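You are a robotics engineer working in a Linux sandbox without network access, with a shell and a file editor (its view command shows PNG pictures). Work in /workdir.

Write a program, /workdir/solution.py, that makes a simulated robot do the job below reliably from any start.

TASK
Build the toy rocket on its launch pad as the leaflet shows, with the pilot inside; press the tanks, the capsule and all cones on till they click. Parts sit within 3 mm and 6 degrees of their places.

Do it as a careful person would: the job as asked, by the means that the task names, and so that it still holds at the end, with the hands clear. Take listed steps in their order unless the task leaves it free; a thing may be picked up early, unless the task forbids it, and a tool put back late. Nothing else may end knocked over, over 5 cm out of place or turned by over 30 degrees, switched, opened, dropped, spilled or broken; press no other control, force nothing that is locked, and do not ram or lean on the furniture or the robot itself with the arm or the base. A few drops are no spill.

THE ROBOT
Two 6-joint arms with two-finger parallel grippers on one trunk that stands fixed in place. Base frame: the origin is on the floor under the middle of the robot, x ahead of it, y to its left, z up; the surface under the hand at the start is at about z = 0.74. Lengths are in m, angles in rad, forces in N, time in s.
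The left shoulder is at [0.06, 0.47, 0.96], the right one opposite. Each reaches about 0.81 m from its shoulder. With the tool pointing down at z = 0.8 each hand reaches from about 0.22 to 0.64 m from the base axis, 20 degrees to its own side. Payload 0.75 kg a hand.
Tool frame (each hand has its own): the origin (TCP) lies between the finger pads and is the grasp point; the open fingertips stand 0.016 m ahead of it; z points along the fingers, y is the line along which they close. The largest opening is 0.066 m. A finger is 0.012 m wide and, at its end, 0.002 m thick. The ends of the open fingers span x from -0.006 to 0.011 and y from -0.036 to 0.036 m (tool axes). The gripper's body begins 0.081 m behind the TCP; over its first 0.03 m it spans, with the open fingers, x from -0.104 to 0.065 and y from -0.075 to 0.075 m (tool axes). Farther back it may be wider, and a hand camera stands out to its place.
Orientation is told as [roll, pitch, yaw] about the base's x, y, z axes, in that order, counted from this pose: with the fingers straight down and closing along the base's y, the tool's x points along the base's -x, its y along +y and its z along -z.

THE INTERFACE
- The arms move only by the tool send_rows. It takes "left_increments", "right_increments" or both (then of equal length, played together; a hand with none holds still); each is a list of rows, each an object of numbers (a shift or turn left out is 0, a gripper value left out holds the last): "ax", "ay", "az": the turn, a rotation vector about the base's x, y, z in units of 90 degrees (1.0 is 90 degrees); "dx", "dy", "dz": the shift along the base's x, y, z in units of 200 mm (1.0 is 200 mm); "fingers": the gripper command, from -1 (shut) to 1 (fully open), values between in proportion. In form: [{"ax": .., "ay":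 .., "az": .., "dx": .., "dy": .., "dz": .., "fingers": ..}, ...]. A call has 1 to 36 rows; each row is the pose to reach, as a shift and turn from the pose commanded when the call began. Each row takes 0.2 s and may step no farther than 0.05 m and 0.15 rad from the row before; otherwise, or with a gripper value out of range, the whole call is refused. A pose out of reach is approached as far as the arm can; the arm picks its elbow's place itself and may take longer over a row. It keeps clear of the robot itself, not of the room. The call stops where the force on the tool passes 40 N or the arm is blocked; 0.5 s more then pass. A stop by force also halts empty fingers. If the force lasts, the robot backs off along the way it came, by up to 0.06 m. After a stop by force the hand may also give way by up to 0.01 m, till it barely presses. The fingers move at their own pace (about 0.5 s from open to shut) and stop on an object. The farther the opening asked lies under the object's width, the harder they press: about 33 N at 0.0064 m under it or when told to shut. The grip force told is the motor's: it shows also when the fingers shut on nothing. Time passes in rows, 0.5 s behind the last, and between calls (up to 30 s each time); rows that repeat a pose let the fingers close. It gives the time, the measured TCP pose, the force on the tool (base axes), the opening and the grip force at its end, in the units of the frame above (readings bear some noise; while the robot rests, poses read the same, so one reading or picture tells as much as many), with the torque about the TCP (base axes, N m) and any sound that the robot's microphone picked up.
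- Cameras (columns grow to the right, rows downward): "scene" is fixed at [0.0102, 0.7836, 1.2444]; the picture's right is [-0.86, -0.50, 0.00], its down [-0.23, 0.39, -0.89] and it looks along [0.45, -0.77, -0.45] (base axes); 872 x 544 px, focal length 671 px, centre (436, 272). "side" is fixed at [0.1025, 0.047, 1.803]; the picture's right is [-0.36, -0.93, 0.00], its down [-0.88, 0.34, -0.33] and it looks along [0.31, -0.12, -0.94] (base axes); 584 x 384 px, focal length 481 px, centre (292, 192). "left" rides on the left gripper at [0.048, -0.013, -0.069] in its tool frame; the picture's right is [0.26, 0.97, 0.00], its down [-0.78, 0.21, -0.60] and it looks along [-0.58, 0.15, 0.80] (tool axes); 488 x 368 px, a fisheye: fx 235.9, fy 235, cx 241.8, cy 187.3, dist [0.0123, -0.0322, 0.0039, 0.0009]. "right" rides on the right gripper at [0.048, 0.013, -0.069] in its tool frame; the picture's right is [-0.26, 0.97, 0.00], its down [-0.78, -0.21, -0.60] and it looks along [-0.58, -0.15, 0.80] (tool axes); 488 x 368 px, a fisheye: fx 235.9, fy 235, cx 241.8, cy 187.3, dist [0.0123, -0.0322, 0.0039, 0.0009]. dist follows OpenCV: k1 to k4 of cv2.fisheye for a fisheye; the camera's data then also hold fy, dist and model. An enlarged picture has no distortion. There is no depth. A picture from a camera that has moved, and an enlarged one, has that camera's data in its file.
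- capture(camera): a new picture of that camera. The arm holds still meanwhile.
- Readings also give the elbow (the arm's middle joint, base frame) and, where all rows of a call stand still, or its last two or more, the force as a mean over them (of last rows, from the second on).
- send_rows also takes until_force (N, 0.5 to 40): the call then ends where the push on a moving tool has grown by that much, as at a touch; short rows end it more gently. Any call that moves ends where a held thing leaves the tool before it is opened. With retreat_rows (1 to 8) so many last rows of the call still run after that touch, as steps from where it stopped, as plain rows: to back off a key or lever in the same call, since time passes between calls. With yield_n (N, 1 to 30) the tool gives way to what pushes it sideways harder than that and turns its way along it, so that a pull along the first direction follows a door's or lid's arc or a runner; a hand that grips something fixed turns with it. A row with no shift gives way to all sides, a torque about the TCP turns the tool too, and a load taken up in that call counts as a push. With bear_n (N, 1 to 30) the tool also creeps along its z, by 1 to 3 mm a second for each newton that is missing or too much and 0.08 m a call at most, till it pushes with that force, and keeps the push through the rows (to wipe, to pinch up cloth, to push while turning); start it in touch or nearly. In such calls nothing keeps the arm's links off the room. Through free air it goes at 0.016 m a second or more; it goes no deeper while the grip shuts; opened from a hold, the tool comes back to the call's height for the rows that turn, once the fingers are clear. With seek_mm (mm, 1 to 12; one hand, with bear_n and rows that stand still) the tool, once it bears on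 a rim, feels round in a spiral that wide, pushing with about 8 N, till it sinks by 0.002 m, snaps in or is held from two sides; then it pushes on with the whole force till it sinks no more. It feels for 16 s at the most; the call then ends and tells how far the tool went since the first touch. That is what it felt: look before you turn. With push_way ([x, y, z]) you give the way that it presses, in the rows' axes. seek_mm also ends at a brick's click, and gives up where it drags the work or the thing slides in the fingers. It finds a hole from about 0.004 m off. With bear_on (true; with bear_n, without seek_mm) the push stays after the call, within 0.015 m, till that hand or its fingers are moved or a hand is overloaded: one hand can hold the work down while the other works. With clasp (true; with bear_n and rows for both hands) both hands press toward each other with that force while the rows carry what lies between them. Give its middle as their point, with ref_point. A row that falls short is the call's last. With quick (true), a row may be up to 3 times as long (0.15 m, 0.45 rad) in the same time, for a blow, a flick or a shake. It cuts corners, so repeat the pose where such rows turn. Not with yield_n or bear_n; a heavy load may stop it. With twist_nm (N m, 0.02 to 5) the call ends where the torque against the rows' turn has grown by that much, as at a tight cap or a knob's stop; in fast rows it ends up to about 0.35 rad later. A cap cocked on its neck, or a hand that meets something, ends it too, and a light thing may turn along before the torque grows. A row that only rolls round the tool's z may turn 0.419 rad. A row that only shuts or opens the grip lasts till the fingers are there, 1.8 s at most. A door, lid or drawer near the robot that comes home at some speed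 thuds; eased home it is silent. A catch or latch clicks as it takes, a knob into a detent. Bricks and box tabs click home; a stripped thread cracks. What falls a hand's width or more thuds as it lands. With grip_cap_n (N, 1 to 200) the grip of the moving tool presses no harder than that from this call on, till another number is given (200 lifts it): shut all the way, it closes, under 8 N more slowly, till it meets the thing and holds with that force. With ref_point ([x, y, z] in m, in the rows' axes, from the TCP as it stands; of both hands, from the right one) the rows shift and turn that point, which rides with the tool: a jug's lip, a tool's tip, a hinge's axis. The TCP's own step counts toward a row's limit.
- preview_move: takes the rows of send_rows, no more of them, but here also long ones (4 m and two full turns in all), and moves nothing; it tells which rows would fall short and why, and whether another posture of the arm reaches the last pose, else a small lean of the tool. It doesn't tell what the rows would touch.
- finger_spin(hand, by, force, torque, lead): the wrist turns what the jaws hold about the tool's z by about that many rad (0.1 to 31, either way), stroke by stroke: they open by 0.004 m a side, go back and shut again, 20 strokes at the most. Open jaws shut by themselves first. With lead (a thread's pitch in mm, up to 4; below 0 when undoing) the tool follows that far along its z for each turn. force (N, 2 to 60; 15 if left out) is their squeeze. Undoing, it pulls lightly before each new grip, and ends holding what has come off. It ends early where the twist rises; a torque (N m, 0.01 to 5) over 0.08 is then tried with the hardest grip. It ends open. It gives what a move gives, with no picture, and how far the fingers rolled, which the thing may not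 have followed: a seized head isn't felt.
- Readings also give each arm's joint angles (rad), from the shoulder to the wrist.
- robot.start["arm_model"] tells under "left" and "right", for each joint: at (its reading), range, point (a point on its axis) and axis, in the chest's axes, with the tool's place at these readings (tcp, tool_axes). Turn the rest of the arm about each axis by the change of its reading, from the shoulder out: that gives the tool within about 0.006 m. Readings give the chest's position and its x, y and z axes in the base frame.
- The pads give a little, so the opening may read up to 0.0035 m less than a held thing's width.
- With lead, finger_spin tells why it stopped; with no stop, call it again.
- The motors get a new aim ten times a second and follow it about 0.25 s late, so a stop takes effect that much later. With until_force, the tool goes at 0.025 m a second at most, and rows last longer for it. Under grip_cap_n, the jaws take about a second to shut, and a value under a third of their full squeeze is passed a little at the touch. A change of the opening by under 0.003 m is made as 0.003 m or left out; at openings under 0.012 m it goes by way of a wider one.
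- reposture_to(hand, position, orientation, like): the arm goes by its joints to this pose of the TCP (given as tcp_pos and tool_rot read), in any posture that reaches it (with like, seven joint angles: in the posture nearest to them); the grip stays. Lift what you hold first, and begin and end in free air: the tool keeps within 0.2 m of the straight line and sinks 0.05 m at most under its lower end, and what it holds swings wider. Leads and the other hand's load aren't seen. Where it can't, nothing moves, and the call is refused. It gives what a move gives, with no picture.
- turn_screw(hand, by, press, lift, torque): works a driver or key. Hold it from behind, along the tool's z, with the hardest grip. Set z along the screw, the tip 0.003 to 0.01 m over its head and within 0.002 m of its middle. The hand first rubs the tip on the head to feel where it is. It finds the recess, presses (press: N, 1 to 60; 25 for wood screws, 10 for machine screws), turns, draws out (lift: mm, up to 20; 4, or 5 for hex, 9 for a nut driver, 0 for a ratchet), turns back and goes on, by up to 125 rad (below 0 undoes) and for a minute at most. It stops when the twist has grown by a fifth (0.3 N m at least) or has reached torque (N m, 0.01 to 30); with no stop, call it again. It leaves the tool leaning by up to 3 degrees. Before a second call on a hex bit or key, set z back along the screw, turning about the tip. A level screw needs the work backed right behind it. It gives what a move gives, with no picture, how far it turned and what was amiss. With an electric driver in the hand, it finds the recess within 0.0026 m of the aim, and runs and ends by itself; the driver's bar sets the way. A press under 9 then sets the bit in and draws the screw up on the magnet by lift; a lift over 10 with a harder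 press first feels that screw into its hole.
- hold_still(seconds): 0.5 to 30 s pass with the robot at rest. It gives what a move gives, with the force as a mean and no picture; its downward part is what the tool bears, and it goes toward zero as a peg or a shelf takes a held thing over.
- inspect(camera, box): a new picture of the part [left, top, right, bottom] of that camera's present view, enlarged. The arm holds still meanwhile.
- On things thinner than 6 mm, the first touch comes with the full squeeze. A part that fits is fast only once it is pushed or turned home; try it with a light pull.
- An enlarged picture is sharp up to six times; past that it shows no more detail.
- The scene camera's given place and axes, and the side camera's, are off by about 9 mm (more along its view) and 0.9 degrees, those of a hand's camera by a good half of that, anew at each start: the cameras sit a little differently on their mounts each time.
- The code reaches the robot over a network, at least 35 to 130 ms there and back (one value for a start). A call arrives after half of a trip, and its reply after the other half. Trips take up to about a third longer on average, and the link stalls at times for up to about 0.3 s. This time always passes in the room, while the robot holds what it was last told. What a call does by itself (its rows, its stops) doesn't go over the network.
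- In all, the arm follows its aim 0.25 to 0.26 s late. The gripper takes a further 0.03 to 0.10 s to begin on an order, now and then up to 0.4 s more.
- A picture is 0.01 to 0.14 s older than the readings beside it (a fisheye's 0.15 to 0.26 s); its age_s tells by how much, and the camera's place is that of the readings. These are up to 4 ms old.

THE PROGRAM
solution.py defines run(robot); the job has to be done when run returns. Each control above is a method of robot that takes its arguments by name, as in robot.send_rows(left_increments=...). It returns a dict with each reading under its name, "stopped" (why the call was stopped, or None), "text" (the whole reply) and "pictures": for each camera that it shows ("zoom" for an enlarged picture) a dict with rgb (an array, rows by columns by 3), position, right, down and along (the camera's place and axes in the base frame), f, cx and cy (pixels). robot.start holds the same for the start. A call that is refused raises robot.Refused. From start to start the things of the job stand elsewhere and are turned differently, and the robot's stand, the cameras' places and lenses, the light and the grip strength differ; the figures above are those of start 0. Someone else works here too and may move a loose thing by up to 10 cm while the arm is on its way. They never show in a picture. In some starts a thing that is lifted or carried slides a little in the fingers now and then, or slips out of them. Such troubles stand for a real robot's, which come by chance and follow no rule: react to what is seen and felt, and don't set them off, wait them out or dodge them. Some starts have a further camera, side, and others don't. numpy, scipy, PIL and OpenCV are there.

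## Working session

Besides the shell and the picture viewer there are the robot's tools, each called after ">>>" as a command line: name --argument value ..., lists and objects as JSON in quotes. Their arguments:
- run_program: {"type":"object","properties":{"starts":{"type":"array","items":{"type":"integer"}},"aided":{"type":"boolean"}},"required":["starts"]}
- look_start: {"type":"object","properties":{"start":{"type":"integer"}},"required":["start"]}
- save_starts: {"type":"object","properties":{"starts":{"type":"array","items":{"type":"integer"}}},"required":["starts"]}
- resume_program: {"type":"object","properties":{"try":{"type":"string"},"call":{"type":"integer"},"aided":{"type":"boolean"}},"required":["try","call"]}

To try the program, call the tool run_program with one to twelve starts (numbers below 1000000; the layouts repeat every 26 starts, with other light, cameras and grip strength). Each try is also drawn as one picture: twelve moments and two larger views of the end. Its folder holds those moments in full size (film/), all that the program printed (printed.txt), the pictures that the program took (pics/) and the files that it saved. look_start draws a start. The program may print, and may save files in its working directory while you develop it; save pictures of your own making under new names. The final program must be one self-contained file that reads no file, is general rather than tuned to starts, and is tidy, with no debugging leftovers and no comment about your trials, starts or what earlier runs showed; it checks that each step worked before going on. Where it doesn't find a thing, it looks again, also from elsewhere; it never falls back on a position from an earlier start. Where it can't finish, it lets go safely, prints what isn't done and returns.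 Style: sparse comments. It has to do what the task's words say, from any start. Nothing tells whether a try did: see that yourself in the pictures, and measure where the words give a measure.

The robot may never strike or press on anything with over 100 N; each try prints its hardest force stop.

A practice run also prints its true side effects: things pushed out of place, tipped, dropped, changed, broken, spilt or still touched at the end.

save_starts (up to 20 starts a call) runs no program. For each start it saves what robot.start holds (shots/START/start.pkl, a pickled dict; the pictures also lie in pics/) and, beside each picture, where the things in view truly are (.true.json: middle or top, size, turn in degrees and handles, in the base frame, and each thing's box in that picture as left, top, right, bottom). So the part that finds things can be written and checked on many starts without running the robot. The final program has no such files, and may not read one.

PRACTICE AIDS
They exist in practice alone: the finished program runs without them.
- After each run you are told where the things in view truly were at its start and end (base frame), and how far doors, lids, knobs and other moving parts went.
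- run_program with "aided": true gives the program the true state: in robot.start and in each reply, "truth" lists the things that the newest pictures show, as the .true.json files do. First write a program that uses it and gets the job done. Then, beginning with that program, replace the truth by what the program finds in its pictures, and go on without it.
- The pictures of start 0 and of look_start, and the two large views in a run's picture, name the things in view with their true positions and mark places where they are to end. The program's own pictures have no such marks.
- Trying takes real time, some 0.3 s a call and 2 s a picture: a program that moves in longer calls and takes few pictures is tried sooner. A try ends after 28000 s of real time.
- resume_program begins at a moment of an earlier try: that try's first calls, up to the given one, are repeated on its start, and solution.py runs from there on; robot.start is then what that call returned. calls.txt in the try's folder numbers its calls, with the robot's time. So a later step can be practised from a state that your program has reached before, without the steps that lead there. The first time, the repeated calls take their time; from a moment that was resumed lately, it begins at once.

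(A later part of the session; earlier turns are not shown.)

```bash
cd /workdir; sed -n 400,745p src/h_job.py
```

```text
        print(f"     move {min(o[0] for o in options):.1f} {way.round(3)} {turn/DEG:.0f} {min(options, key=lambda o: o[0])[2].width:.3f}")  # dbg
        return min(options, key=lambda o: o[0])[1:]

    def move_pad(self, goal, period):
        """Brings the pad to a pose, by as many grips of its post or of the tail as that takes."""
        pad = self.pad
        for _ in range(8):
            way = (goal[:3, 3] - pad.T[:3, 3]) * [1, 1, 0]
            turn = wrap(heading(goal[:3, 0]) - heading(pad.T[:3, 0]), period)
            if norm(way) < (0.03 if self.built else 0.02) and abs(turn) < 9 * DEG:
                return
            arm, by, grasp, path = self.plan_move(way, turn)
            self.take(self.use(arm), pad, by, lambda: grasp)
            lift = self.terrain(pad).highest(pad.T[:3, 3], path[-1][:3, 3], 0.075) - TABLE + 0.035
            lift = 0.006 if self.built else min(lift, 0.07)
            carried = [shifted(T, lift * UP) @ inv(pad.hold) for T in (pad.T, *path)]
            if not self.built:
                arm.rise(lift - 0.01)
            arm.move(*carried, shifted(carried[-1], -(lift + 0.004) * UP))
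            pad.T = arm.tool() @ pad.hold
            pad.T = upright([*pad.T[:2, 3], path[-1][2, 3]], heading(pad.T[:3, 0]))
            self.let_go(arm, pad)
            self.sight(arm, pad, 0.02)
        raise Trouble("the launch pad does not get to its place")

    # ---- putting on

    def around(self, part, place):
        """Points that span a part on its seat and what lies under it."""
        return apply(self.pad.T @ place, np.vstack([part.shape.corners, np.array(square(35, -25)) * MM]))

    def slide(self, view, part, held, behind, unsure):
        """The fit of a held part that allows for its having slid or turned in the fingers, if clearly better."""
        loose, tool = part.doubt(0.006, 0.15), part.arm.tool()
        across = unit(np.cross(tool[:3, 1], UP))
        guesses = [shifted(part.T, (x * across - z * UP) * MM) for x in (-5, 0, 5) for z in range(0, 17, 4)]
        if held.score < 0.55:
            axes = [tool[:3, 1]] + [part.T[:3, 2]] * (not part.kind.round)
            guesses += [turned(part.T, a * axis, part.by.grip) for axis in axes for a in (-0.3, -0.15, 0.15, 0.3)]
        slid = bettered(view, part.shape, held, guesses, loose, behind) if unsure else held
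        slid = max(slid, locate(view, part.shape, slid.T, 0.008, loose, behind), key=lambda f: f.score)
        if slid.score < held.score + 0.03:
            return held
        part.gripped = inv(tool) @ slid.T
        return slid

    def compare(self, arm, part, place, unsure=False):
        """Fits the held part and the rocket in one picture; gives the part's pose in the frame of its seat."""
        rocket, pad = self.rocket(), self.pad
        part.T = arm.tool() @ part.hold
        view = arm.look(np.vstack([corners(part.shape, part.T), self.around(part, place)]), 15)
        for first in (True, False):
            behind = [(rocket, pad.T)]
            held = fit(view, part.shape, arm.tool() @ part.gripped, part.doubt(0.002, 0.02), behind, (6, 3), part.T)
            if first:
                held = self.slide(view, part, held, behind, unsure)
            part.T = held.T
            before = [(part.shape, part.T)]
            base = fit(view, rocket, pad.T, pad.doubt(0.003, 0.015), before, (24, 12, 6, 3) if first else (6, 3))
            hidden = base.count < 25 and (inv(pad.T @ place) @ part.T)[2, 3] > part.kind.entry + 0.025
            if first and not hidden and (unsure or base.score < 0.5):
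                moved = locate(view, rocket, pad.T, 0.018, pad.doubt(0.012, 0.02), before)
                base = moved if moved.score > base.score - 0.02 * unsure else base
            pad.T = pad.T if hidden else base.T
        print(f"       {held.score:.2f} {base.score:.2f} {(gap(inv(pad.T @ place) @ part.T, np.eye(4))*U6).round(1)} {arm.force}")  # dbg
        pad.lost = base.score < 0.35 and not hidden
        part.lost = (part.lost + 1) * (held.score < 0.35)
        if part.lost or pad.lost:
            raise Trouble(f"the {part.kind.name} and the rocket do not show as they should")
        part.hold = inv(arm.tool()) @ part.T
        return inv(pad.T @ place) @ part.T

    def line_up(self, arm, part, place, first):
        """Brings the held part just over its seat; after repeated misses it aims a little to one side or another."""
        kind = part.kind
        aside = 0.008 * unit(place[:3, 3] * [1, 1, 0]) * (kind.name == "booster")
        stages = [raised(shifted(place, aside), kind.entry + 0.016)]
        over_top = self.rocket().corners[:, 2].max() - stages[0][2, 3]
        if first and over_top > 0:
            stages.insert(0, raised(stages[0], over_top + 0.02))
        for k, stage in enumerate(stages):
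            goal = self.pad.T @ stage @ inv(part.hold)
            arm.settle(goal, self.over(arm, goal, part) if first and not k else ())
            self.compare(arm, part, place, True)
        place = place @ pose(None, 0.0009 * level(2.4 * part.misses) * (part.misses > 1))
        for attempt in range(8):
            arm.settle(self.pad.T @ raised(place, kind.entry + 0.005) @ inv(part.hold))
            miss = self.compare(arm, part, place)
            if norm(miss[:2, 3]) < 0.0006 + 0.00015 * attempt and norm(rvec(miss[:3, :3])) < (1 + 0.3 * attempt) * DEG:
                break
        return miss[2, 3]

    def lower(self, arm, part, place, height, goal):
        """Lowers the held part to under the goal height, working it past whatever it catches on."""
        down = -self.pad.T[:3, 2]
        for attempt in range(3):
            if attempt:
                print("     wiggle")  # dbg
                arm.wiggle(apply(part.T, part.kind.grip), down)
            else:
                arm.sink((height - max(goal - 0.004, -0.001)) * down)
            height = self.compare(arm, part, place, attempt > 0)[2, 3]
            if height < goal or part.clicked():
                break
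        return height

    def press(self, arm, part):
        """Pushes the held part down ever harder till it clicks."""
        touch, point, down = arm.q + arm.lag, part.T[:3, 3], -self.pad.T[:3, 2]
        for force in (10, 16, 22, 27, 31):
            if part.clicked():
                break
            arm.push(touch, point, force * down)
            print(f"     push {force} {arm.force}")  # dbg
        arm.play([(arm.aim + arm.q) / 2, arm.q, arm.q])

    def put_on(self, arm, part, place):
        kind = part.kind
        part.bound = place = place @ spun(best_seat(arm, kind, self.pad.T @ place, part.hold, self.terrain())[1])
        for attempt in range(3):
            height = self.line_up(arm, part, place, not attempt)
            print("     enter")  # dbg
            height = self.lower(arm, part, place, height, kind.entry - 0.003)
            if height < kind.entry - 0.003:
                print("     down")  # dbg
                height = self.lower(arm, part, place, height, kind.drop)
            if height < max(kind.drop + 0.002, kind.entry - (0.006 if attempt else 0.02)):
                break
            arm.rise(max(kind.entry + 0.012 - height, 0.01))
            part.misses += 1
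        else:
            raise Trouble(f"the {kind.name} does not go in")
        part.seat = place
        if kind.click:
            self.press(arm, part)
        if kind.click and not part.clicked():
            arm.wiggle(part.T[:3, 3], -self.pad.T[:3, 2])
            self.press(arm, part)
        self.let_go(arm, part)

    def check(self, arm, part):
        """Looks, if need be from several sides, how far above its seat a part that was let go has come to rest."""
        rocket, pad, place = self.rocket(), self.pad, part.seat
        for side in (0, 0.6, -0.6):
            way = heading(pad.T[:3, 3] - arm.chain.shoulder) + side
            top = apply(pad.T @ place, part.kind.top * UP)
            spot = pointing(top - 0.045 * level(way), 30 * DEG, way)
            spot[2, 3] = z = max(top[2], self.terrain().highest(top, spot[:3, 3] - 0.05 * level(way), 0.06)) + 0.04
            arm.move(shifted(arm.tool(), max(z + 0.02 - arm.tool()[2, 3], 0) * UP), spot)
            view = arm.look(self.around(part, place), 15)
            base = locate(view, rocket, pad.T, 0.008, pad.doubt(0.008, 0.02), [(part.shape, pad.T @ place)])
            if base.score < 0.35:
                continue
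            pad.T, T = base.T, base.T @ place
            sliding = spread(T, 0.0003, 0.012, 0.008 if part.kind.round else 0.05)
            sliding[:3, :3] -= 0.999 * np.outer(T[:3, 2], T[:3, 2]) * sliding[0, 0]
            found = max((fit(view, part.shape, raised(T, z), sliding, [(rocket, base.T)], (10, 5, 3))
                         for z in np.arange(0, part.kind.entry + 0.001, 0.004)), key=lambda f: f.score)
            print(f"     check {(gap(inv(T)@found.T,np.eye(4))*U6).round(1)} {base.score:.2f} {found.score:.2f}")  # dbg
            if found.score > 0.35:
                part.T = found.T
                return (inv(T) @ found.T)[2, 3]
        if base.score < 0.35:
            pad.lost = True
            raise Trouble("the rocket is not where it was")
        part.seat, part.lost = None, True
        raise Trouble(f"the {part.kind.name} is not on the rocket")

    def facing(self, arm, T):
        """The angle by which the x axis of a pose on the pad points past this arm's shoulder."""
        return abs(wrap(heading(arm.chain.shoulder - self.pad.T[:3, 3]) - heading(T[:3, 0])))

    def handiest(self, arm, seats):
        return min(seats, key=lambda seat: self.facing(arm, self.pad.T @ seat))

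    def present(self, arm, kind, seats, best, leeway):
        """Turns the pad, if need be, till one of these seats, or better two, face the arm within its reach."""
        grasps = [kind.grasp(30 * DEG, way) for way in kind.ways]
        poses = [p.T for p in self.loose if p.kind is kind]
        firsts = [min((strain(arm, T @ G, self.wall) for T in poses), default=0) for G in grasps]

        def putting(place):
            costs = [strain(arm, raised(place @ spun(yaw), kind.entry) @ G, self.wall) + first - min(firsts)
                     for G, first in zip(grasps, firsts) for yaw in kind.yaws]
            askew = abs(self.facing(arm, place) - best) / leeway
            return min(costs) + 2 * askew ** 2 + 100 * (askew > 1)

        def cost(turn):
            first, *rest = sorted(putting(self.pad.T @ spun(turn) @ seat) for seat in seats)
            return first + sum(min(second, 6) for second in rest[:1]) + 6 * (turn != 0) + 0.05 * abs(turn)

        turns = [0.0] + [sign * a * DEG for a in range(12, 181, 6) for sign in (-1, 1)]
        print(f"     present {cost(0.0):.1f} {min(map(cost, turns)):.1f} {min(turns, key=cost)/DEG:.0f}")  # dbg
        self.move_pad(self.pad.T @ spun(min(turns, key=cost)), 2 * np.pi)

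    def spare_hold(self, part):
        """The hold for a fallen part that is better taken for the other hand than in the usual way, else None."""
        if lean(part.T) < 25 * DEG:
            return None
        arm, kind, terrain = self.arms[part.side], part.kind, self.terrain(part)
        usual = min(taking(arm, kind, part.T, G, terrain, part.grasps) for _, row in kind.grasps() for G in row)
        cost, by, _ = best_spare(arm, kind, SPARE_HOLDS.get(kind.name, [kind]), part.T, terrain, part.grasps)
        print(f"     spare {cost:.1f} {by.width} usual {usual:.1f} {part.T[:3].round(3).tolist()}")  # dbg
        return by if cost + 5 < usual else None

    def pick(self, kind, seats):
        """Takes up the handiest part of this kind, with the pad turned to suit the arm that is to put it on."""
        def plan(part):
            arm = self.arms[part.side]
            place = self.pad.T @ self.handiest(arm, seats)
            return best_grasp(arm, kind, part.T, place, self.terrain(part), part.grasps)

        def spare_plan():
            return best_spare(arm, kind, [spare], part.T, self.terrain(part), part.grasps)[2]

        def bother(part):
            on_pad = norm(gap(part.T, self.pad.T)[:2]) < 0.06
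            return 0 if on_pad else plan(part)[0] + 30 * lean(part.T)

        part = min(self.known(kind), key=bother)
        arm, spare = self.arms[part.side], self.spare_hold(part)
        if kind.name == "fin":
            self.present(self.other(arm) if spare else arm, kind, seats, 0.0, 60 * DEG)
        if kind.name == "fuel":
            self.present(self.arms["right"], KINDS["yoke"], dict(STEPS)["yoke"], 90 * DEG, 40 * DEG)
        self.take(self.use(arm), part, spare or kind, spare_plan if spare else lambda: plan(part)[1])
        part.awkward = spare is not None
        arm.rise(0.035)
        return part

    def fetch(self, kind):
        """Takes a part of this kind, unless one is in the hand, and puts it on the handiest free seat."""
        seats = self.vacant(kind)
        part = self.held() or self.pick(kind, seats)
        if part.awkward:
            self.hand_over(part, self.handiest(self.other(part.arm), seats))
        self.put_on(self.use(part.arm), part, self.handiest(part.arm, seats))
        return part

    def add(self, kind):
        part = next((p for p in self.loose if p.seat is not None), None) or self.fetch(kind)
        height, place = self.check(part.arm, part), part.seat
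        part.seat = None
        if not (part.clicked() if kind.click else height < 0.004):
            raise Trouble(f"the {kind.name} is not home")
        self.loose.remove(part)
        self.built.append((kind, place))

    # ---- trouble

    def held(self):
        return next((p for p in self.loose if p.hold is not None), None)

    def find_pad(self, arm):
        """Looks for the pad from above, wherever it has got to."""
        rocket, pad = self.rocket(), self.pad
        for x, y in ((-0.12, 0.06), (-0.06, 0.14), (-0.14, -0.02)):
            spot = pointing([pad.T[0, 3] + x, pad.T[1, 3] + y * arm.sign, 1.0], 15 * DEG, -35 * DEG * arm.sign)
            arm.move(*self.over(arm, spot))
            guess = spot_pad(arm.look())
            if guess is None:
                continue
            guess = upright(guess[:3, 3], heading(pad.T[:3, 0]))
            view = arm.look(corners(rocket, guess), 25)
            guesses = [guess @ spun(a * DEG) for a in range(-90, 90, 15)]
            found = max((locate(view, rocket, T, 0.02, spread(T, 0.02, 0.03, 0.15), (), 1) for T in guesses),
                        key=lambda f: f.score)
            print(f"     pad found {found.score:.2f} {(gap(found.T, pad.T)*U6).round()}")  # dbg
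            if found.score > 0.45:
                pad.T, pad.lost = found.T, False
                return
        raise Trouble("the launch pad is not in sight")

    def recover(self):
        """Gets the hands clear and finds out what they still hold."""
        part = self.held()
        if self.pad is not None and self.pad.hold is not None:
            self.pad.T, self.pad.lost = self.pad.arm.tool() @ self.pad.hold, True
            self.pad.arm.grip(min(OPEN, self.pad.by.width + 0.014))
            self.pad.hold = None
        if part is not None and (part.seat is not None or part.kind.click and part.clicked()):
            part.seat = part.bound
            self.let_go(part.arm, part)
        elif part is not None:
            part.arm.grip(0.0)
            if part.arm.width < 0.001:
                part.hold, part.lost = None, True
                part.arm.grip(part.by.opening)
        for arm in self.arms.values():
            if arm.tool()[2, 3] < 1.0:
                arm.move(self.over(arm, arm.tool(), self.load(arm))[0])
            if arm.adrift:
                arm.reset(arm.aim)
        if self.pad is not None and self.pad.lost:
            empty = [arm for arm in self.arms.values() if self.load(arm) is None]
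            self.find_pad(self.use(min(empty, key=lambda arm: norm(gap(arm.tool(), self.pad.T)[:2]))))
        if self.held() is not None and (part.lost > 1 or part.awkward):
            self.set_down(part)

    def persist(self, step, *arguments):
        """Does a step, and does it again after trouble or after a fit or plan that has no solution."""
        for attempt in range(8):
            try:
                if attempt:
                    self.recover()
                return step(*arguments)
            except (Trouble, ValueError, IndexError) as trouble:
                print(f"Trouble: {trouble}.")
                last = trouble
        raise Trouble(last)

    def set_down(self, part):
        """Puts a held part on a bare spot of the table, the way it was taken."""
        arm = self.use(part.arm)
        room = cv2.erode((self.free & (self.terrain().height <= TABLE + 0.001)).astype(np.uint8), disc(0.045)) > 0
        spots = Survey.grid(TABLE)[room]
        spot = spots[np.linalg.norm(spots[:, :2] - [0.38, 0.2 * arm.sign], axis=1).argmin()]
        part.T = shifted(resting(part.shape, (part.taken @ part.hold)[:3, :3]), spot + 0.002 * UP)
        goal = part.T @ inv(part.hold)
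        arm.settle(goal, self.over(arm, goal, part))
        self.let_go(arm, part)

    def leave(self):
        """Lets go of what is still held and takes both hands away."""
        if self.held() is not None:
            self.set_down(self.held())
        for arm in self.arms.values():
            self.park(arm)


def run(robot):
    job, undone = Job(robot), []
    try:
        job.persist(job.explore)
        job.persist(job.move_pad, job.station(), np.pi)
        for name, seats in STEPS:
            for _ in seats:
                job.persist(job.add, KINDS[name])
    except Trouble as trouble:
        missing = [name for name, _ in STEPS if job.vacant(KINDS[name])]
        undone.append(f"{trouble}; still to go on: {', '.join(missing)}")
    try:
        job.persist(job.leave)
    except Trouble as trouble:
        undone.append(f"the hands may not be clear, as {trouble}")
    print("Not done: " + "; ".join(undone) + "." if undone else "The rocket is built.")
```

```bash
cd /workdir; cat src/e_arm.py; cat src/g_plan.py
```

```text
# ---------------------------------------------------------------- the arms

TABLE = 0.74
OPEN = 0.066
FLAW_SIZE = np.r_[[0.04] * 6, [0.006] * 3, [0.007] * 3, [0.01] * 7]
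STIFFNESS = np.array([250, 255, 250, 35, 100, 8])
SAG = np.array([0, -0.022, -0.011, 0, 0, 0])
FRICTION = np.array([0.005, 0.014, 0.009, 0.002, 0.002, 0.006])
FINGERTIP = np.array([0.003, 0.0, 0.012])
USUAL_FLAWS = np.r_[np.zeros(12), 0.0, 0.02, 0.01, -0.015, -0.008, 0.0, 0.005]


class Trouble(Exception):
    """A step did not go as planned and may be tried again."""


def about_z(a):
    c, s = np.cos(a), np.sin(a)
    return np.array([[c, -s, 0], [s, c, 0], [0, 0, 1]])


def about_y(a):
    c, s = np.cos(a), np.sin(a)
    return np.array([[c, 0, s], [0, 1, 0], [-s, 0, c]])


def pointing(p, tilt, yaw):
    """The tool at p, its fingers swung out from straight down by tilt, toward yaw."""
    return pose(about_z(yaw) @ about_y(np.pi - tilt), p)


class Chain:
    """The nominal kinematics of an arm: shoulder, elbow and a spherical wrist."""

    def __init__(self, start, side):
        model = start["arm_model"][side]
        point = np.array(model["point"])
        self.shoulder = point[1] + np.round(start["chest position"], 2)
        upper = point[3] - point[1]
        self.upper, self.fore, self.hand = norm(upper), norm(point[5] - point[3]), norm(model["tcp"] - point[5])
        self.crook = np.arctan2(upper @ np.cross(model["axis"][1], UP), upper[2]) - model["at"][1]
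        self.limits = np.delete(model["range"], 2, 0)
        self.stretch = 0.98 * (self.upper + self.fore)

    def forward(self, q):
        base = about_z(q[0])
        fore = base @ about_y(q[1] + q[2])
        R = fore @ about_z(q[3]) @ about_y(q[4]) @ about_z(q[5])
        elbow = self.shoulder + self.upper * (base @ about_y(q[1] + self.crook))[:, 2]
        return pose(R, elbow + self.fore * fore[:, 2] + self.hand * R[:, 2])

    def inverse(self, T):
        """The joints for pose T; a wrist out of reach is drawn in toward the shoulder."""
        w = T[:3, 3] - self.hand * T[:3, 2] - self.shoulder
        out = min(np.hypot(w[0], w[1]), np.sqrt(max(self.stretch ** 2 - w[2] ** 2, 0.01)))
        d, pitch = np.hypot(out, w[2]), np.arctan2(out, w[2])
        a, b = (np.arccos(np.clip((u * u + d * d - v * v) / (2 * u * d), -1, 1))
                for u, v in ((self.upper, self.fore), (self.fore, self.upper)))
        M = (about_z(heading(w)) @ about_y(pitch + b)).T @ T[:3, :3]
        return np.array([heading(w), pitch - a - self.crook, a + b + self.crook, np.arctan2(M[1, 2], M[0, 2]),
                         np.arccos(np.clip(M[2, 2], -1, 1)), np.arctan2(M[2, 1], -M[2, 0])])

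    def axes(self, q):
        """The joints' axes and a point on each."""
        base = about_z(q[0])
        fore = base @ about_y(q[1] + q[2])
        roll = fore @ about_z(q[3])
        elbow = self.shoulder + self.upper * (base @ about_y(q[1] + self.crook))[:, 2]
        wrist = elbow + self.fore * fore[:, 2]
        return (np.array([UP, base[:, 1], base[:, 1], fore[:, 2], roll[:, 1], (roll @ about_y(q[4]))[:, 2]]),
                np.array([self.shoulder, self.shoulder, elbow, wrist, wrist, wrist]))

    def bent(self, q, flaws):
        """How far the true joints lie from their readings: offsets and sag under gravity."""
        axes = self.axes(q)[0]
        x, y, _ = axes[5]
        hand = axes @ [-y, x, 0]
        upper, fore, k = np.sin(q[1] + self.crook), np.sin(q[1] + q[2]), flaws[12:]
        return flaws[:6] + [0, k[0] * upper + k[1] * fore + k[2] * hand[1], k[3] * fore + k[4] * hand[2],
                            k[5] * hand[3], k[6] * hand[4], 0]


class Arm:
    """One arm with its camera. Poses are true ones, as far as the calibration (flaws, tip) knows."""

    def __init__(self, robot, side):
        self.robot, self.side, self.sign = robot, side, 1 if side == "left" else -1
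        self.chain = Chain(robot.start, side)
        self.flaws, self.tip, self.gain = USUAL_FLAWS.copy(), np.zeros(3), 1.0
        self.snaps, self.adrift = 0, True
        self.read(robot.start)
        self.aim, self.lag = self.q, np.array([-0.0055, -0.007, -0.004, -0.003, -0.002, -0.006])
        self.settled, self.last_lag = np.zeros(6), self.lag
        self.lens = View(robot.start["pictures"][side])
        self.mount = inv(self.chain.forward(self.q)) @ self.lens.told
        self.seen_tip = apply(inv(self.mount), FINGERTIP)

    def read(self, reply):
        R = Rotation.from_euler("xyz", reply[self.side + "_tool_rot"]).as_matrix() @ about_y(np.pi)
        self.q = self.chain.inverse(pose(R, reply[self.side + "_tcp_pos"]))
        self.width = reply[self.side + "_width"]
        self.force = np.array(reply[self.side + "_ft_force"])

    def call(self, control, **arguments):
        """Sends one call and listens for parts that snap home or pop off again."""
        try:
            reply = getattr(self.robot, control)(**arguments)
        except self.robot.Refused as refusal:
            raise Trouble(f"{control} was refused: {refusal}")
        heard = " ".join(line for line in reply["text"].splitlines() if line.startswith("heard"))
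        self.snaps += heard.count("snap") - heard.count("pop")
        return reply

    def tool(self, q=None):
        q = self.q if q is None else q
        return self.chain.forward(q + self.chain.bent(q, self.flaws)) @ pose(None, self.tip)

    def hand(self):
        return fingers(self.width), self.tool()

    def camera(self, q, flaws=None):
        flaws = self.flaws if flaws is None else flaws
        return self.chain.forward(q + self.chain.bent(q, flaws)) @ nudged(self.mount, flaws[6:12])

    def tip_offset(self, flaws):
        return apply(nudged(self.mount, flaws[6:12]), self.seen_tip) - FINGERTIP

    def joints(self, T):
        true = self.chain.inverse(T @ pose(None, -self.tip))
        return true - self.chain.bent(true - self.chain.bent(true, self.flaws), self.flaws)

    def play(self, qs, width=None):
        """Commands these joint readings one after the other, in as many rows as it takes."""
        steps = [self.aim]
        for q in np.clip(qs, *(self.chain.limits + [0.04, -0.04]).T):
            last = steps[-1]
            d = gap(self.chain.forward(q), self.chain.forward(last))
            n = int(max(norm(d[:3]) / 0.04, norm(d[3:]) / 0.13, np.abs(q - last).max() / 0.2)) + 1
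            steps += [last + (q - last) * (i + 1) / n for i in range(n)]
        for first in range(1, len(steps), 36):
            origin, part = self.chain.forward(self.aim), steps[first:first + 36]
            moves = [gap(self.chain.forward(q), origin) / np.repeat([0.2, np.pi / 2], 3) for q in part]
            rows = [dict(zip(("dx", "dy", "dz", "ax", "ay", "az"), map(float, m))) for m in moves]
            if width is not None:
                rows[0]["fingers"] = float(np.clip(2 * width / OPEN - 1, -1, 1))
            reply = self.call("send_rows", **{self.side + "_increments": rows})
            self.read(reply)
            self.aim = part[-1]
            self.adrift |= "out of reach" in reply["text"]
            behind = gap(self.chain.forward(self.aim), self.chain.forward(self.q))
            if reply["stopped"] or norm(behind[:3]) > 0.09 or norm(behind[3:]) > 0.4:
                self.aim, self.adrift = self.q, True
                raise Trouble(f"the {self.side} arm {reply['stopped'] or 'does not get there'}")

    def reset(self, q):
        """Goes to q by an absolute command, so that the commanded pose is known again."""
        T = self.chain.forward(q)
        angles = Rotation.from_matrix(T[:3, :3] @ about_y(np.pi)).as_euler("xyz")
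        self.read(self.call("reposture_to", hand=self.side, position=T[:3, 3].tolist(), orientation=angles.tolist()))
        self.aim, self.adrift = q, False

    def route(self, poses):
        """Joints along straight lines through these poses; the wrist turns as its joints would."""
        qs = [self.aim]
        for T in poses:
            a, b = qs[-1], self.joints(T)
            p = self.tool(a)[:3, 3]
            d = gap(self.tool(b), self.tool(a))
            n = int(max(norm(d[:3]) / 0.033, norm(d[3:]) / 0.11, np.abs(b - a).max() / 0.11)) + 1
            for s in np.arange(1, n) / n:
                between = a + s * (b - a)
                q = self.joints(pose(self.tool(between)[:3, :3], p + s * d[:3]))
                qs.append(q if np.abs(q - between).max() < 0.6 else between)
            qs += [b, b]
        return qs[1:]

    def move(self, *poses, width=None):
        self.play(self.route(poses), width)

    def grip(self, width):
        self.play([self.aim], width)

    def run_up(self, q):
        """A posture above q from which every joint comes down to q against its friction."""
        high = q + [0.014, -0.042, -0.03, 0, 0, 0]
        wrist = self.chain.axes(high)[1][5]
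        R = self.chain.forward(q)[:3, :3]
        d = self.chain.inverse(pose(R, wrist + self.chain.hand * R[:, 2]))[3:] - q[3:]
        down = self.chain.inverse(shifted(self.chain.forward(q), -0.01 * UP))[3:] - q[3:]
        way = np.where(np.abs(down) > 0.002, -np.sign(down), np.where(d < 0, -1, 1))
        return np.r_[high[:3], q[3:] + way * np.maximum(way * d, 0.018)]

    def settle(self, T, via=(), width=None):
        """Comes down to T in the way that repeats best, allowing for the lag seen before."""
        q = self.joints(T)
        up = self.run_up(q) - q
        way = np.r_[1, 1, 1, np.sign(up[3:])]
        again = np.abs(q - self.settled).max() < 0.08
        lag = self.last_lag if again else self.lag
        aim = q + lag * way
        lead = self.route([*via, self.tool(aim + up)])
        self.play(lead + [aim + s * up for s in (0.65, 0.35, 0.12, 0, 0)], width)
        seen = (aim - self.q) * way
        self.lag = self.lag + 0.2 * np.clip(seen - self.lag, -0.006, 0.006)
        self.settled, self.last_lag = q, lag + 0.8 * np.clip(seen - lag, -0.008, 0.008)

    def creep(self, shift, rows=3):
        """Goes on from the commanded pose by a short straight way."""
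        T = self.tool(self.aim)
        self.play([self.joints(shifted(T, shift * min(k / rows, 1))) for k in range(1, rows + 2)])

    def rise(self, height):
        """Lifts the hand straight up, after taking up the joints' friction."""
        line = [self.joints(shifted(self.tool(), z * UP)) for z in np.linspace(0, height, int(height / 0.012) + 2)]
        slack = SAG + FRICTION * np.clip((line[-1] - line[0]) / 0.006, -1, 1)
        self.play([q + slack for q in line + line[-1:]])

    def sink(self, shift):
        """Creeps on in short steps and ends early where something holds the hand back."""
        start, steps = self.tool()[:3, 3], int(norm(shift) / 0.007) + 1
        for k in range(1, steps + 1):
            self.creep(shift / steps, 2)
            if (start + shift * k / steps - self.tool()[:3, 3]) @ unit(shift) > 0.004:
                break

    def push(self, q, point, *forces):
        """From the command q, which brings a held part into touch, bears on it at a point with these forces."""
        axes, pivots = self.chain.axes(q)
        aims = [q + np.cross(axes, point - pivots) @ force / STIFFNESS for force in forces]
        self.play([(self.aim + aims[0]) / 2, *aims, aims[-1]])

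    def wiggle(self, point, down):
        """Bears lightly on a held part that has caught, and leans it to all sides in turn."""
        touch = self.q + self.lag * [0, 1, 1, 0, 0, 0]
        sides = [5 * np.sin(np.pi * k / 26) ** 0.5 * level(k * np.pi / 6) for k in range(1, 26)]
        self.push(touch, point, *(5 * down + side for side in sides), 5 * down)

    def look(self, points=None, margin=10):
        """A picture, enlarged on these points if any are given. It carries the camera's pose."""
        picture = None
        if points is not None:
            uv = self.lens.project(apply(inv(self.camera(self.q)), points))
            low, high = np.maximum(uv.min(0) - margin, 0), np.minimum(uv.max(0) + margin, self.lens.size)
            if (high - low).min() > 16 and (high - low).max() < 400:
                box = [int(v) for v in (*low, *high)]
                picture = self.call("inspect", camera=self.side, box=box)["pictures"]["zoom"]
        view = View(picture or self.call("capture", camera=self.side)["pictures"][self.side], self.gain)
        view.q = self.chain.inverse(view.told @ inv(self.mount))
        view.arm, view.width = self, self.width
        return self.placed(view)

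    def placed(self, view):
        view.pose = self.camera(view.q)
        view.C = inv(view.pose)
        view.hand = (fingers(view.width), self.tool(view.q))
        return view


def calibrate(arms, T, sightings):
    """Fits the arms' flaws and the pad's place to (view, fit) sightings of it; gives that place and their misses."""
    n, seen = len(USUAL_FLAWS) * len(arms), []
    for view, found in sightings:
        R = np.kron(np.eye(2), view.C[:3, :3])
        doubt = 4 * np.linalg.inv(R @ found.info @ R.T) + np.diag(np.repeat([0.4 * MM, 0.2 * DEG], 3) ** 2)
        seen.append((view.arm, view.q, view.C @ found.T, np.linalg.cholesky(np.linalg.inv(doubt)).T))

    def unpack(x):
        return dict(zip(arms, x[:n].reshape(len(arms), -1))), upright(x[n:n + 3], x[n + 3])

    def misfit(x):
        flaws, place = unpack(x)
        errors = [[(place[2, 3] - TABLE) / (2 * MM)]]
        for arm in arms:
            errors += [(flaws[arm] - USUAL_FLAWS) / FLAW_SIZE, arm.tip_offset(flaws[arm]) / (1.2 * MM)]
        for arm, q, S, weight in seen:
            e = weight @ gap(inv(arm.camera(q, flaws[arm])) @ place, S)
            errors.append(e / (1 + e @ e / 40) ** 0.35)
        return np.concatenate(errors)

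    x = np.concatenate([arm.flaws for arm in arms] + [[*T[:2, 3], TABLE, heading(T[:3, 0])]])
    flaws, place = unpack(least_squares(misfit, x, x_scale=0.01, max_nfev=15, ftol=1e-3).x)
    for arm in arms:
        arm.flaws, arm.tip = flaws[arm], arm.tip_offset(flaws[arm])
    return place, np.array([norm(gap(arm.camera(q) @ S, place)[:3]) for arm, q, S, _ in seen])


# ---------------------------------------------------------------- planning

ALL_ROUND = np.arange(24) * 15 * DEG
HOLDER = Shape(slab([(-2, 0), (-2, 20), (9, 20), (9, 0)], 7, GREY),
               slab([(23, 0), (23, 12), (43, 12), (43, 0)], 8, GREY))


class Kind:
    """How a kind of part is found, held and put on. Lengths are given in mm."""

    def __init__(self, name, side, colour, grip, width, entry=0, click=False, drop=3, turns=0, ways=ALL_ROUND,
                 stances=1, falls=(90, 180), across=(0, 1, 0), play=22):
        self.name, self.side, self.colour, self.shape = name, side, colour, SHAPES[name]
        self.grip, self.width, self.entry, self.drop = np.array(grip) * MM, width * MM, entry * MM, drop * MM
        self.frame = pose(swing((0, 1, 0), across), self.grip)
        self.opening = min(OPEN, self.width + play * MM)
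        self.top = self.shape.corners[:, 2].max()
        self.over = max(self.top - self.grip[2], 0.012)
        self.click, self.round, self.ways = click, not turns, ways
        self.yaws = np.arange(turns) * 2 * np.pi / turns if turns else ALL_ROUND
        self.stances = [spun(k * 2 * np.pi / max(turns, 1) / stances) for k in range(stances)]
        self.fallen = [resting(self.shape, about_z(a) @ rot([b * DEG, 0, 0])) for a in ALL_ROUND[::2] for b in falls]

    def grasp(self, tilt, way):
        """The tool's pose in the part's frame."""
        return self.frame @ pointing((0, 0, 0), tilt, way) @ pose(None, -FINGERTIP)

    def reach(self, T, G):
        """The tool's pose for the grasp G of a part at T, with the fingertips kept off what it lies on."""
        floor = min(corners(self.shape, T)[:, 2].min(), TABLE + 0.017)
        depth = floor - apply(T @ G, hand_points(self.opening))[:, 2].min()
        return shifted(T @ G, np.clip(depth, 0, 0.005) * UP)

    def grasps(self):
        """The grasps by which the part can be put on, in rows of equal tilt."""
        tilts = np.arange(-28, 36 if self.name == "fin" else 50, 7) * DEG
        return [(tilt, [self.grasp(tilt, way) for way in self.ways]) for tilt in tilts]


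def fan(middles, half):
    return np.array([m + d for m in middles for d in range(-half, half + 1, 15)]) * DEG


KINDS = {kind.name: kind for kind in (
    Kind("pad", None, YELLOW, (0, 0, 47), 16, 0, turns=2, ways=fan((0, 90, 180, 270), 0)),
    Kind("bell", "left", BLACK, (0, 0, 17), 34, 41),
    Kind("tail", "left", WHITE, (0, 0, 24), 52, 21, turns=4, ways=fan((0, 90, 180, 270), 15), stances=3),
    Kind("fin", "right", RED, (17, 0, 43), 4, 40, drop=27, turns=1, ways=fan((180,), 0), stances=12, falls=(90, -90)),
    Kind("fuel", "left", ORANGE, (0, 0, 22), 52, 10, True),
    Kind("booster", "right", WHITE, (0, 0, 114), 12, 14),
    Kind("yoke", "right", BLACK, (0, 0, 4), 52, 16, turns=2, ways=fan((0, 180), 30), stances=12, falls=(0,)),
    Kind("cone", "right", RED, (0, 0, 11), 26, 9, True),
    Kind("oxygen", "left", WHITE, (0, 0, 17), 52, 10, True),
    Kind("adapter", "left", BLACK, (0, 0, 10.5), 52, 10, True),
    Kind("capsule", "left", BLUE, (0, 0, 13), 38, 10, True),
    Kind("pilot", "left", GREEN, (0, 0, 28), 15, 20, drop=5),
    Kind("nose", "left", RED, (0, 0, 10.5), 38, 19, True))}
ROUND_POST = Kind("pad", None, YELLOW, (0, 0, 30), 22, 0, turns=2)
TAIL_ON_PAD = Kind("pad", None, YELLOW, (0, 0, 68), 52, 0, turns=2, ways=fan((0, 90, 180, 270), 15))
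TAIL_ON_PAD.over = 0.022
SPARE_HOLDS = {
    "fin": [Kind("fin", None, RED, (34, 0, 17), 4, ways=(0, np.pi)),
            Kind("fin", None, RED, (1.5, 0, 42), 40, ways=(0, np.pi), across=(0, 0, 1), play=14),
            *(Kind("fin", None, RED, (x, 0, z), 23, ways=(0, np.pi), across=(0.755, 0, 0.656), play=14)
              for x, z in ((24.5, 27.8), (31.6, 19.6)))],
    "bell": [Kind("bell", None, BLACK, (0, 0, 4), 43)],
    "booster": [Kind("booster", None, WHITE, (0, 0, 55), 26)],
    "pilot": [Kind("pilot", None, GREEN, (0, 0, 7), 15)]}
KINDS["yoke"].stances = [raised(T, 0.015) for T in KINDS["yoke"].stances]


def seat(z, x=0.0, yaw=0.0):
    return spun(yaw * DEG) @ pose(None, (x * MM, 0, z * MM))


# The leaflet's steps, each with its seats in the pad's frame.
STEPS = [("bell", [seat(16)]), ("tail", [seat(36)]), ("fin", [seat(18, 17, a) for a in (45, 135, 225, 315)]),
         ("fuel", [seat(80)]), ("booster", [seat(16, 41), seat(16, -41)]), ("yoke", [seat(120)]),
         ("cone", [seat(126, 41), seat(126, -41)]), ("oxygen", [seat(126)]), ("adapter", [seat(158)]),
         ("capsule", [seat(178)]), ("pilot", [seat(192)]), ("nose", [seat(204)])]


def disc(radius):
    n = int(round(radius / Survey.STEP))
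    return (np.hypot(*np.mgrid[-n:n + 1, -n:n + 1]) <= n + 0.3).astype(np.uint8)


@functools.cache
def hand_points(width):
    """Points on the outside of the fingers, the camera and the gripper's body, in the tool's frame."""
    tips = [(x, side * (width / MM / 2 + y), z) for z in (16, 8, -2, -14, -28, -42, -56) for side in (-1, 1)
            for x in np.linspace(-2 - 0.34 * (16 - z), 9 + 0.2 * (16 - z), 3)
            for y in (1, min(2 + 0.43 * (16 - z), 25))]
    body = [(x, y, -81) for x in np.linspace(-104, 65, 13) for y in np.linspace(-75, 75, 11)]
    back = [(x, y, z) for x, y, _ in body if x in (-104, 65) or abs(y) == 75 for z in (-111, -150)]
    camera = [(x, y, -64) for x in (35, 48, 61) for y in (-26, -13, 0, 13, 26)]
    return np.array(tips + body + back + camera) * MM


class Terrain:
    """A height map of the table with these (shape, pose) bodies on it."""

    MARGINS = ((0, 0, 12), (3, 0, 5), (6, 1, 2), (12, 3, 0.7), (21, 6, 0.3))

    def __init__(self, floor, wall, bodies):
        self.height, self.wall = floor.astype(np.float32), wall
        for shape, T in bodies:
            i, j = Survey.index(corners(shape, T))
            box = np.s_[i.min():i.max() + 1, j.min():j.max() + 1]
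            eye = T[:3, 3] + 5 * UP
            P = Survey.point(*np.mgrid[box], T[2, 3])
            rays = unit(P.reshape(-1, 3) - eye)
            z = eye[2] + rays[:, 2] * cast([(shape, shifted(T, -eye))], rays)[0]
            self.height[box] = np.maximum(self.height[box], z.reshape(P.shape[:2]))
        self.grown = [(cv2.dilate(self.height, disc(r * MM)) + up * MM, weight) for r, up, weight in self.MARGINS]

    def crowding(self, P):
        """The cost of having these points so near to things."""
        at = Survey.index(P)
        cost = sum(weight * norm(np.clip((height[at] - P[:, 2]) / 0.005, 0, 1)) for height, weight in self.grown)
        return cost + (max(self.wall + 0.04 - P[:, 1].min(), 0) / 0.005) ** 2

    def highest(self, a, b, radius):
        """The highest point within radius of the line from a to b."""
        band = np.zeros(Survey.SIZE, np.uint8)
        ends = [tuple(int(k) for k in Survey.index(p)[::-1]) for p in (a, b)]
        cv2.line(band, *ends, 1, int(2 * radius / Survey.STEP))
        return float(self.height[band > 0].max())


def strain(arm, T, wall):
    """The cost of a tool pose near full stretch, the shoulder or a joint's end, or with the elbow near the wall."""
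    chain, q = arm.chain, arm.joints(T)
    spare = np.minimum(q - chain.limits[:, 0], chain.limits[:, 1] - q).min()
    span = norm(T[:3, 3] - chain.hand * T[:3, 2] - chain.shoulder)
    elbow = chain.shoulder + chain.upper * np.sin(q[1] + chain.crook) * level(q[0] + arm.flaws[0])
    excess = [(span - 0.54) / 0.015, (0.235 - span) / 0.01, (35 * DEG - q[4]) / (7 * DEG), (0.35 - spare) / 0.06,
              (0.082 - np.hypot(max(0.25 - elbow[0], 0), elbow[1] - wall)) / 0.0025]
    return norm(np.maximum(excess, 0)) ** 2 + 0.25 * (q[3] ** 2 + q[5] ** 2)


def effort(arm, T, rise, terrain, points):
    """The cost of working at the tool pose T and from rise above it."""
    return max(strain(arm, S, terrain.wall) for S in (T, shifted(T, rise * UP))) + terrain.crowding(apply(T, points))


def best_seat(arm, kind, place, hold, terrain):
    """The cost and the best turn of a part about its seat, when it lies at hold in the tool's frame."""
    points = hand_points(min(kind.opening, kind.width + 0.012))
    return min((effort(arm, place @ spun(yaw) @ inv(hold), kind.entry + 0.02, terrain, points), yaw)
               for yaw in kind.yaws)


def fit_grasps(arm, kind, place, terrain):
    """Each usual grasp with the cost of putting the part on its place by it."""
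    for tilt, row in kind.grasps():
        putting = None
        for G in row:
            if putting is None or not kind.round:
                putting = best_seat(arm, kind, place, inv(G), terrain)[0]
            yield 1.5 * putting + min(((tilt - 20 * DEG) / (15 * DEG)) ** 2, 4), G


def repeats(G, failed):
    """The cost of a grasp for being like those that failed, in its place or also in its direction."""
    near = [other for other in failed if norm(apply(G, FINGERTIP) - apply(other, FINGERTIP)) < 0.005]
    return sum(2 + 2 * (norm(gap(G, other)[3:]) < 0.2) for other in near)


def taking(arm, by, T, G, terrain, failed):
    """The cost of taking the part at T by this hold and grasp."""
    return effort(arm, by.reach(T, G), 0.05, terrain, hand_points(by.opening)) + repeats(G, failed)


def cheapest(options, count=1):
    return sorted(options, key=lambda option: option[0])[:count]


def best_grasp(arm, kind, T, place, terrain, failed):
    """The cost and the best grasp for taking the part at T to its place."""
    return cheapest((cost + taking(arm, kind, T, G, terrain, failed), G)
                    for cost, G in fit_grasps(arm, kind, place, terrain))[0]


def clashes(by, S, kind, grasps):
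    """For each of a part's usual grasps, the cost of its nearness to a hand that has the part by the grasp S."""
    giver = cKDTree(apply(S, hand_points(by.width)))
    points = np.unique(np.vstack([hand_points(kind.opening), hand_points(kind.width)]), axis=0)
    room = 0.008 + 0.2 * (FINGERTIP[2] - points[:, 2])
    return [10 * norm(np.clip(1 - giver.query(apply(G, points))[0] / room, 0, 1)) for G in grasps]


def best_spare(arm, kind, holds, T, terrain, failed):
    """The cost, hold and grasp for taking a fallen part such that the other hand can take it over."""
    usual = [kind.grasp(28 * DEG, way) for way in kind.ways]
    options = [(taking(arm, by, T, S, terrain, failed), by, S) for by in holds for way in by.ways
               for S in (by.grasp(tilt, way) for tilt in ALL_ROUND) if (T @ S)[2, 2] < -0.6]
    return cheapest((cost + min(clashes(by, S, kind, usual)), by, S) for cost, by, S in cheapest(options, 40))[0]


def best_meeting(giver, taker, part, place, terrain):
    """The taker's grasp and the part's pose for passing it from hand to hand, with a free way in from above."""
    S, points, options = inv(part.hold), hand_points(OPEN), []
    costs, grasps = zip(*fit_grasps(taker, part.kind, place, terrain))
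    costs = np.add(costs, [3 * repeats(G, part.grasps) for G in grasps])
    for tilt in np.arange(-30, 46, 15) * DEG:
        tools = [pointing([x, y * taker.sign, z], tilt, yaw) for x, y in ((0.33, 0.05), (0.4, 0.1), (0.33, 0.15))
                 for z in (0.92, 1.0, 1.08) for yaw in ALL_ROUND]
        way_in = [pose(None, height * tools[0][2, :3]) for height in (0, 0.012, 0.024, 0.04)]
        risks = np.max([clashes(part.by, S, part.kind, grasps @ step) for step in way_in], 0)
        tools = cheapest(((effort(taker, T, 0.08, terrain, points) + 10 * T[2, 3], T) for T in tools), 60)
        options += [(first + second + effort(giver, T @ inv(G) @ S, -0.03, terrain, points), G, T @ inv(G))
                    for first, G in cheapest(zip(costs + risks, grasps), 6) for second, T in tools]
    return cheapest(options)[0][1:]
```

```bash
cd /workdir; cat dev/main_slip.py; cat dev/drop.json; ls runs | tail -30; cat build.py; cat dev/ed.py
```

```text
import sys; sys.path.insert(0,'/workdir/dev')
from dbg import *
# dev harness: opens the fingers at some point of the carry, to practise the recovery
CFG=json.load(open('/workdir/dev/drop.json'))
def run(robot):
    out=sys.stdout; sys.stdout=open('log.txt','w',buffering=1)
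    job,fresh=begin(robot); end='ALL DONE'
    rng=np.random.default_rng(int(abs(robot.start['left_tcp_pos'][0])*1e4)+CFG['seed'])
    names=[d[0] for d in CFG['drops']]; p=np.array([d[1] for d in CFG['drops']],float)
    drops=[[str(n),rng.uniform(.15,.95),int(rng.integers(3)) if n=='fin' else 0] for n in rng.choice(names,CFG['count'],replace=False,p=p/p.sum())]
    print('drops',drops); armed={}
    _line=Job.line_up
    def line_up(self,arm,part,place,first):
        d=next((d for d in drops if d[0]==part.kind.name and sum(k is part.kind for k,_ in self.built)>=d[2]),None)
        if d and first: drops.remove(d); armed.update(d=d,part=part)
        return _line(self,arm,part,place,first)
    Job.line_up=line_up
    _call=Arm.call
    def call(self,control,**kw):
        if not armed or control!='send_rows': return _call(self,control,**kw)
        d,part=armed.pop('d'),armed.pop('part'); key=self.side+'_increments'; rows=kw[key]; k=min(int(d[1]*len(rows)),len(rows)-1)
        rows=rows[:k+2]; rows[k]['fingers']=float(min(1,2*(part.by.width+.012)/OPEN-1))
        r=dict(_call(self,control,**{key:rows})); r['stopped']='let go for practice'; print('DROPPED',d,k,r[self.side+'_tcp_pos']); return r
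    Arm.call=call
    try:
        job.persist(job.explore)
        print(job.pad.T[:3,3],heading(job.pad.T[:3,0])/DEG)
        print([(p.kind.name,(p.T[:2,3]*1e3).round().astype(int).tolist()) for p in job.loose])
        save(job,'explored')
        job.persist(job.move_pad,job.station(),np.pi); print(job.pad.T[:3,3],heading(job.pad.T[:3,0])/DEG); save(job,'pad')
        for kind in [KINDS[n] for n,ss in STEPS for s in ss][:CFG['steps']]:
            job.persist(job.add,kind); save(job,kind.name)
    except Exception: end=traceback.format_exc(); print(end); end=end[-120:]
    try: job.persist(job.leave)
    except Exception: print(traceback.format_exc())
    flush(); sys.stdout=out
    print(len(job.built),'built;',sum(l.startswith('Trouble') for l in open('log.txt')),'troubles;',[l.strip() for l in open('log.txt') if l.startswith('DROPPED')],end)
{"seed":2,"steps":6,"count":2,"drops":[["bell",1],["tail",1],["fin",1.5]]}
042_start29
042_start33
042_start36
042_start39
042_start43
042_start5
043_start0
043_start1
043_start10
043_start11
043_start2
043_start3
043_start4
043_start5
043_start6
043_start7
043_start8
043_start9
044_start12
044_start13
044_start14
044_start15
044_start16
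044_start17
044_start18
044_start19
044_start20
044_start21
044_start22
044_start23
import glob
head='''"""Builds the toy rocket on its launch pad.

The hand cameras find the parts by fitting their outlines, the pad serves to calibrate the arms, and each
part is lined up with its seat in pictures that show both before it is lowered and pressed home.
"""
'''
s=head+'\n\n\n'.join(open(f).read().strip('\n') for f in sorted(glob.glob('/workdir/src/*.py')))+'\n'
s=''.join(l for l in s.splitlines(True) if not l.rstrip().endswith('# dbg'))
open('/workdir/solution.py','w').write(s); compile(s,'solution.py','exec'); print(len(s.splitlines()),'lines')
def sub(p,a,b,new):
    s=open(p).read(); i=s.index(a); j=s.index(b,i) if b else len(s); open(p,'w').write(s[:i]+new+s[j:])
def rep(p,a,b):
    s=open(p).read(); assert a in s,a; open(p,'w').write(s.replace(a,b))
J,A,G,F,D,C,B=['/workdir/src/'+n+'.py' for n in('h_job','e_arm','g_plan','f_search','d_vision','c_models','b_shapes')]
```

```bash
cd /workdir; grep -v "^       [0-9]" runs/044_start17/printed.txt | tail -50 | cut -c1-260; echo ------; grep -v "^       [0-9]" runs/044_start18/printed.txt | tail -70 | cut -c1-260
```

```text
1 built; 8 troubles; ["DROPPED ['tail', 0.44231377420026796, 0] 12 [0.3768, 0.0856, 0.8725]"] ine 709, in persist
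    raise Trouble(last)
vis.Trouble: reposture_to was refused: it found no way there; nothing moved

------
4 built; 11 troubles; ["DROPPED ['bell', 0.48852845145710344, 0] 11 [0.4263, 0.0938, 0.8635]", "DROPPED ['fin', 0.6424177105882101, 2] 13 [0.4759, 0.0125, 0.9139]"] "/workdir/src/h_job.py", line 709, in persist
    raise Trouble(last)
vis.Trouble: the fingers did not close on the fin
```

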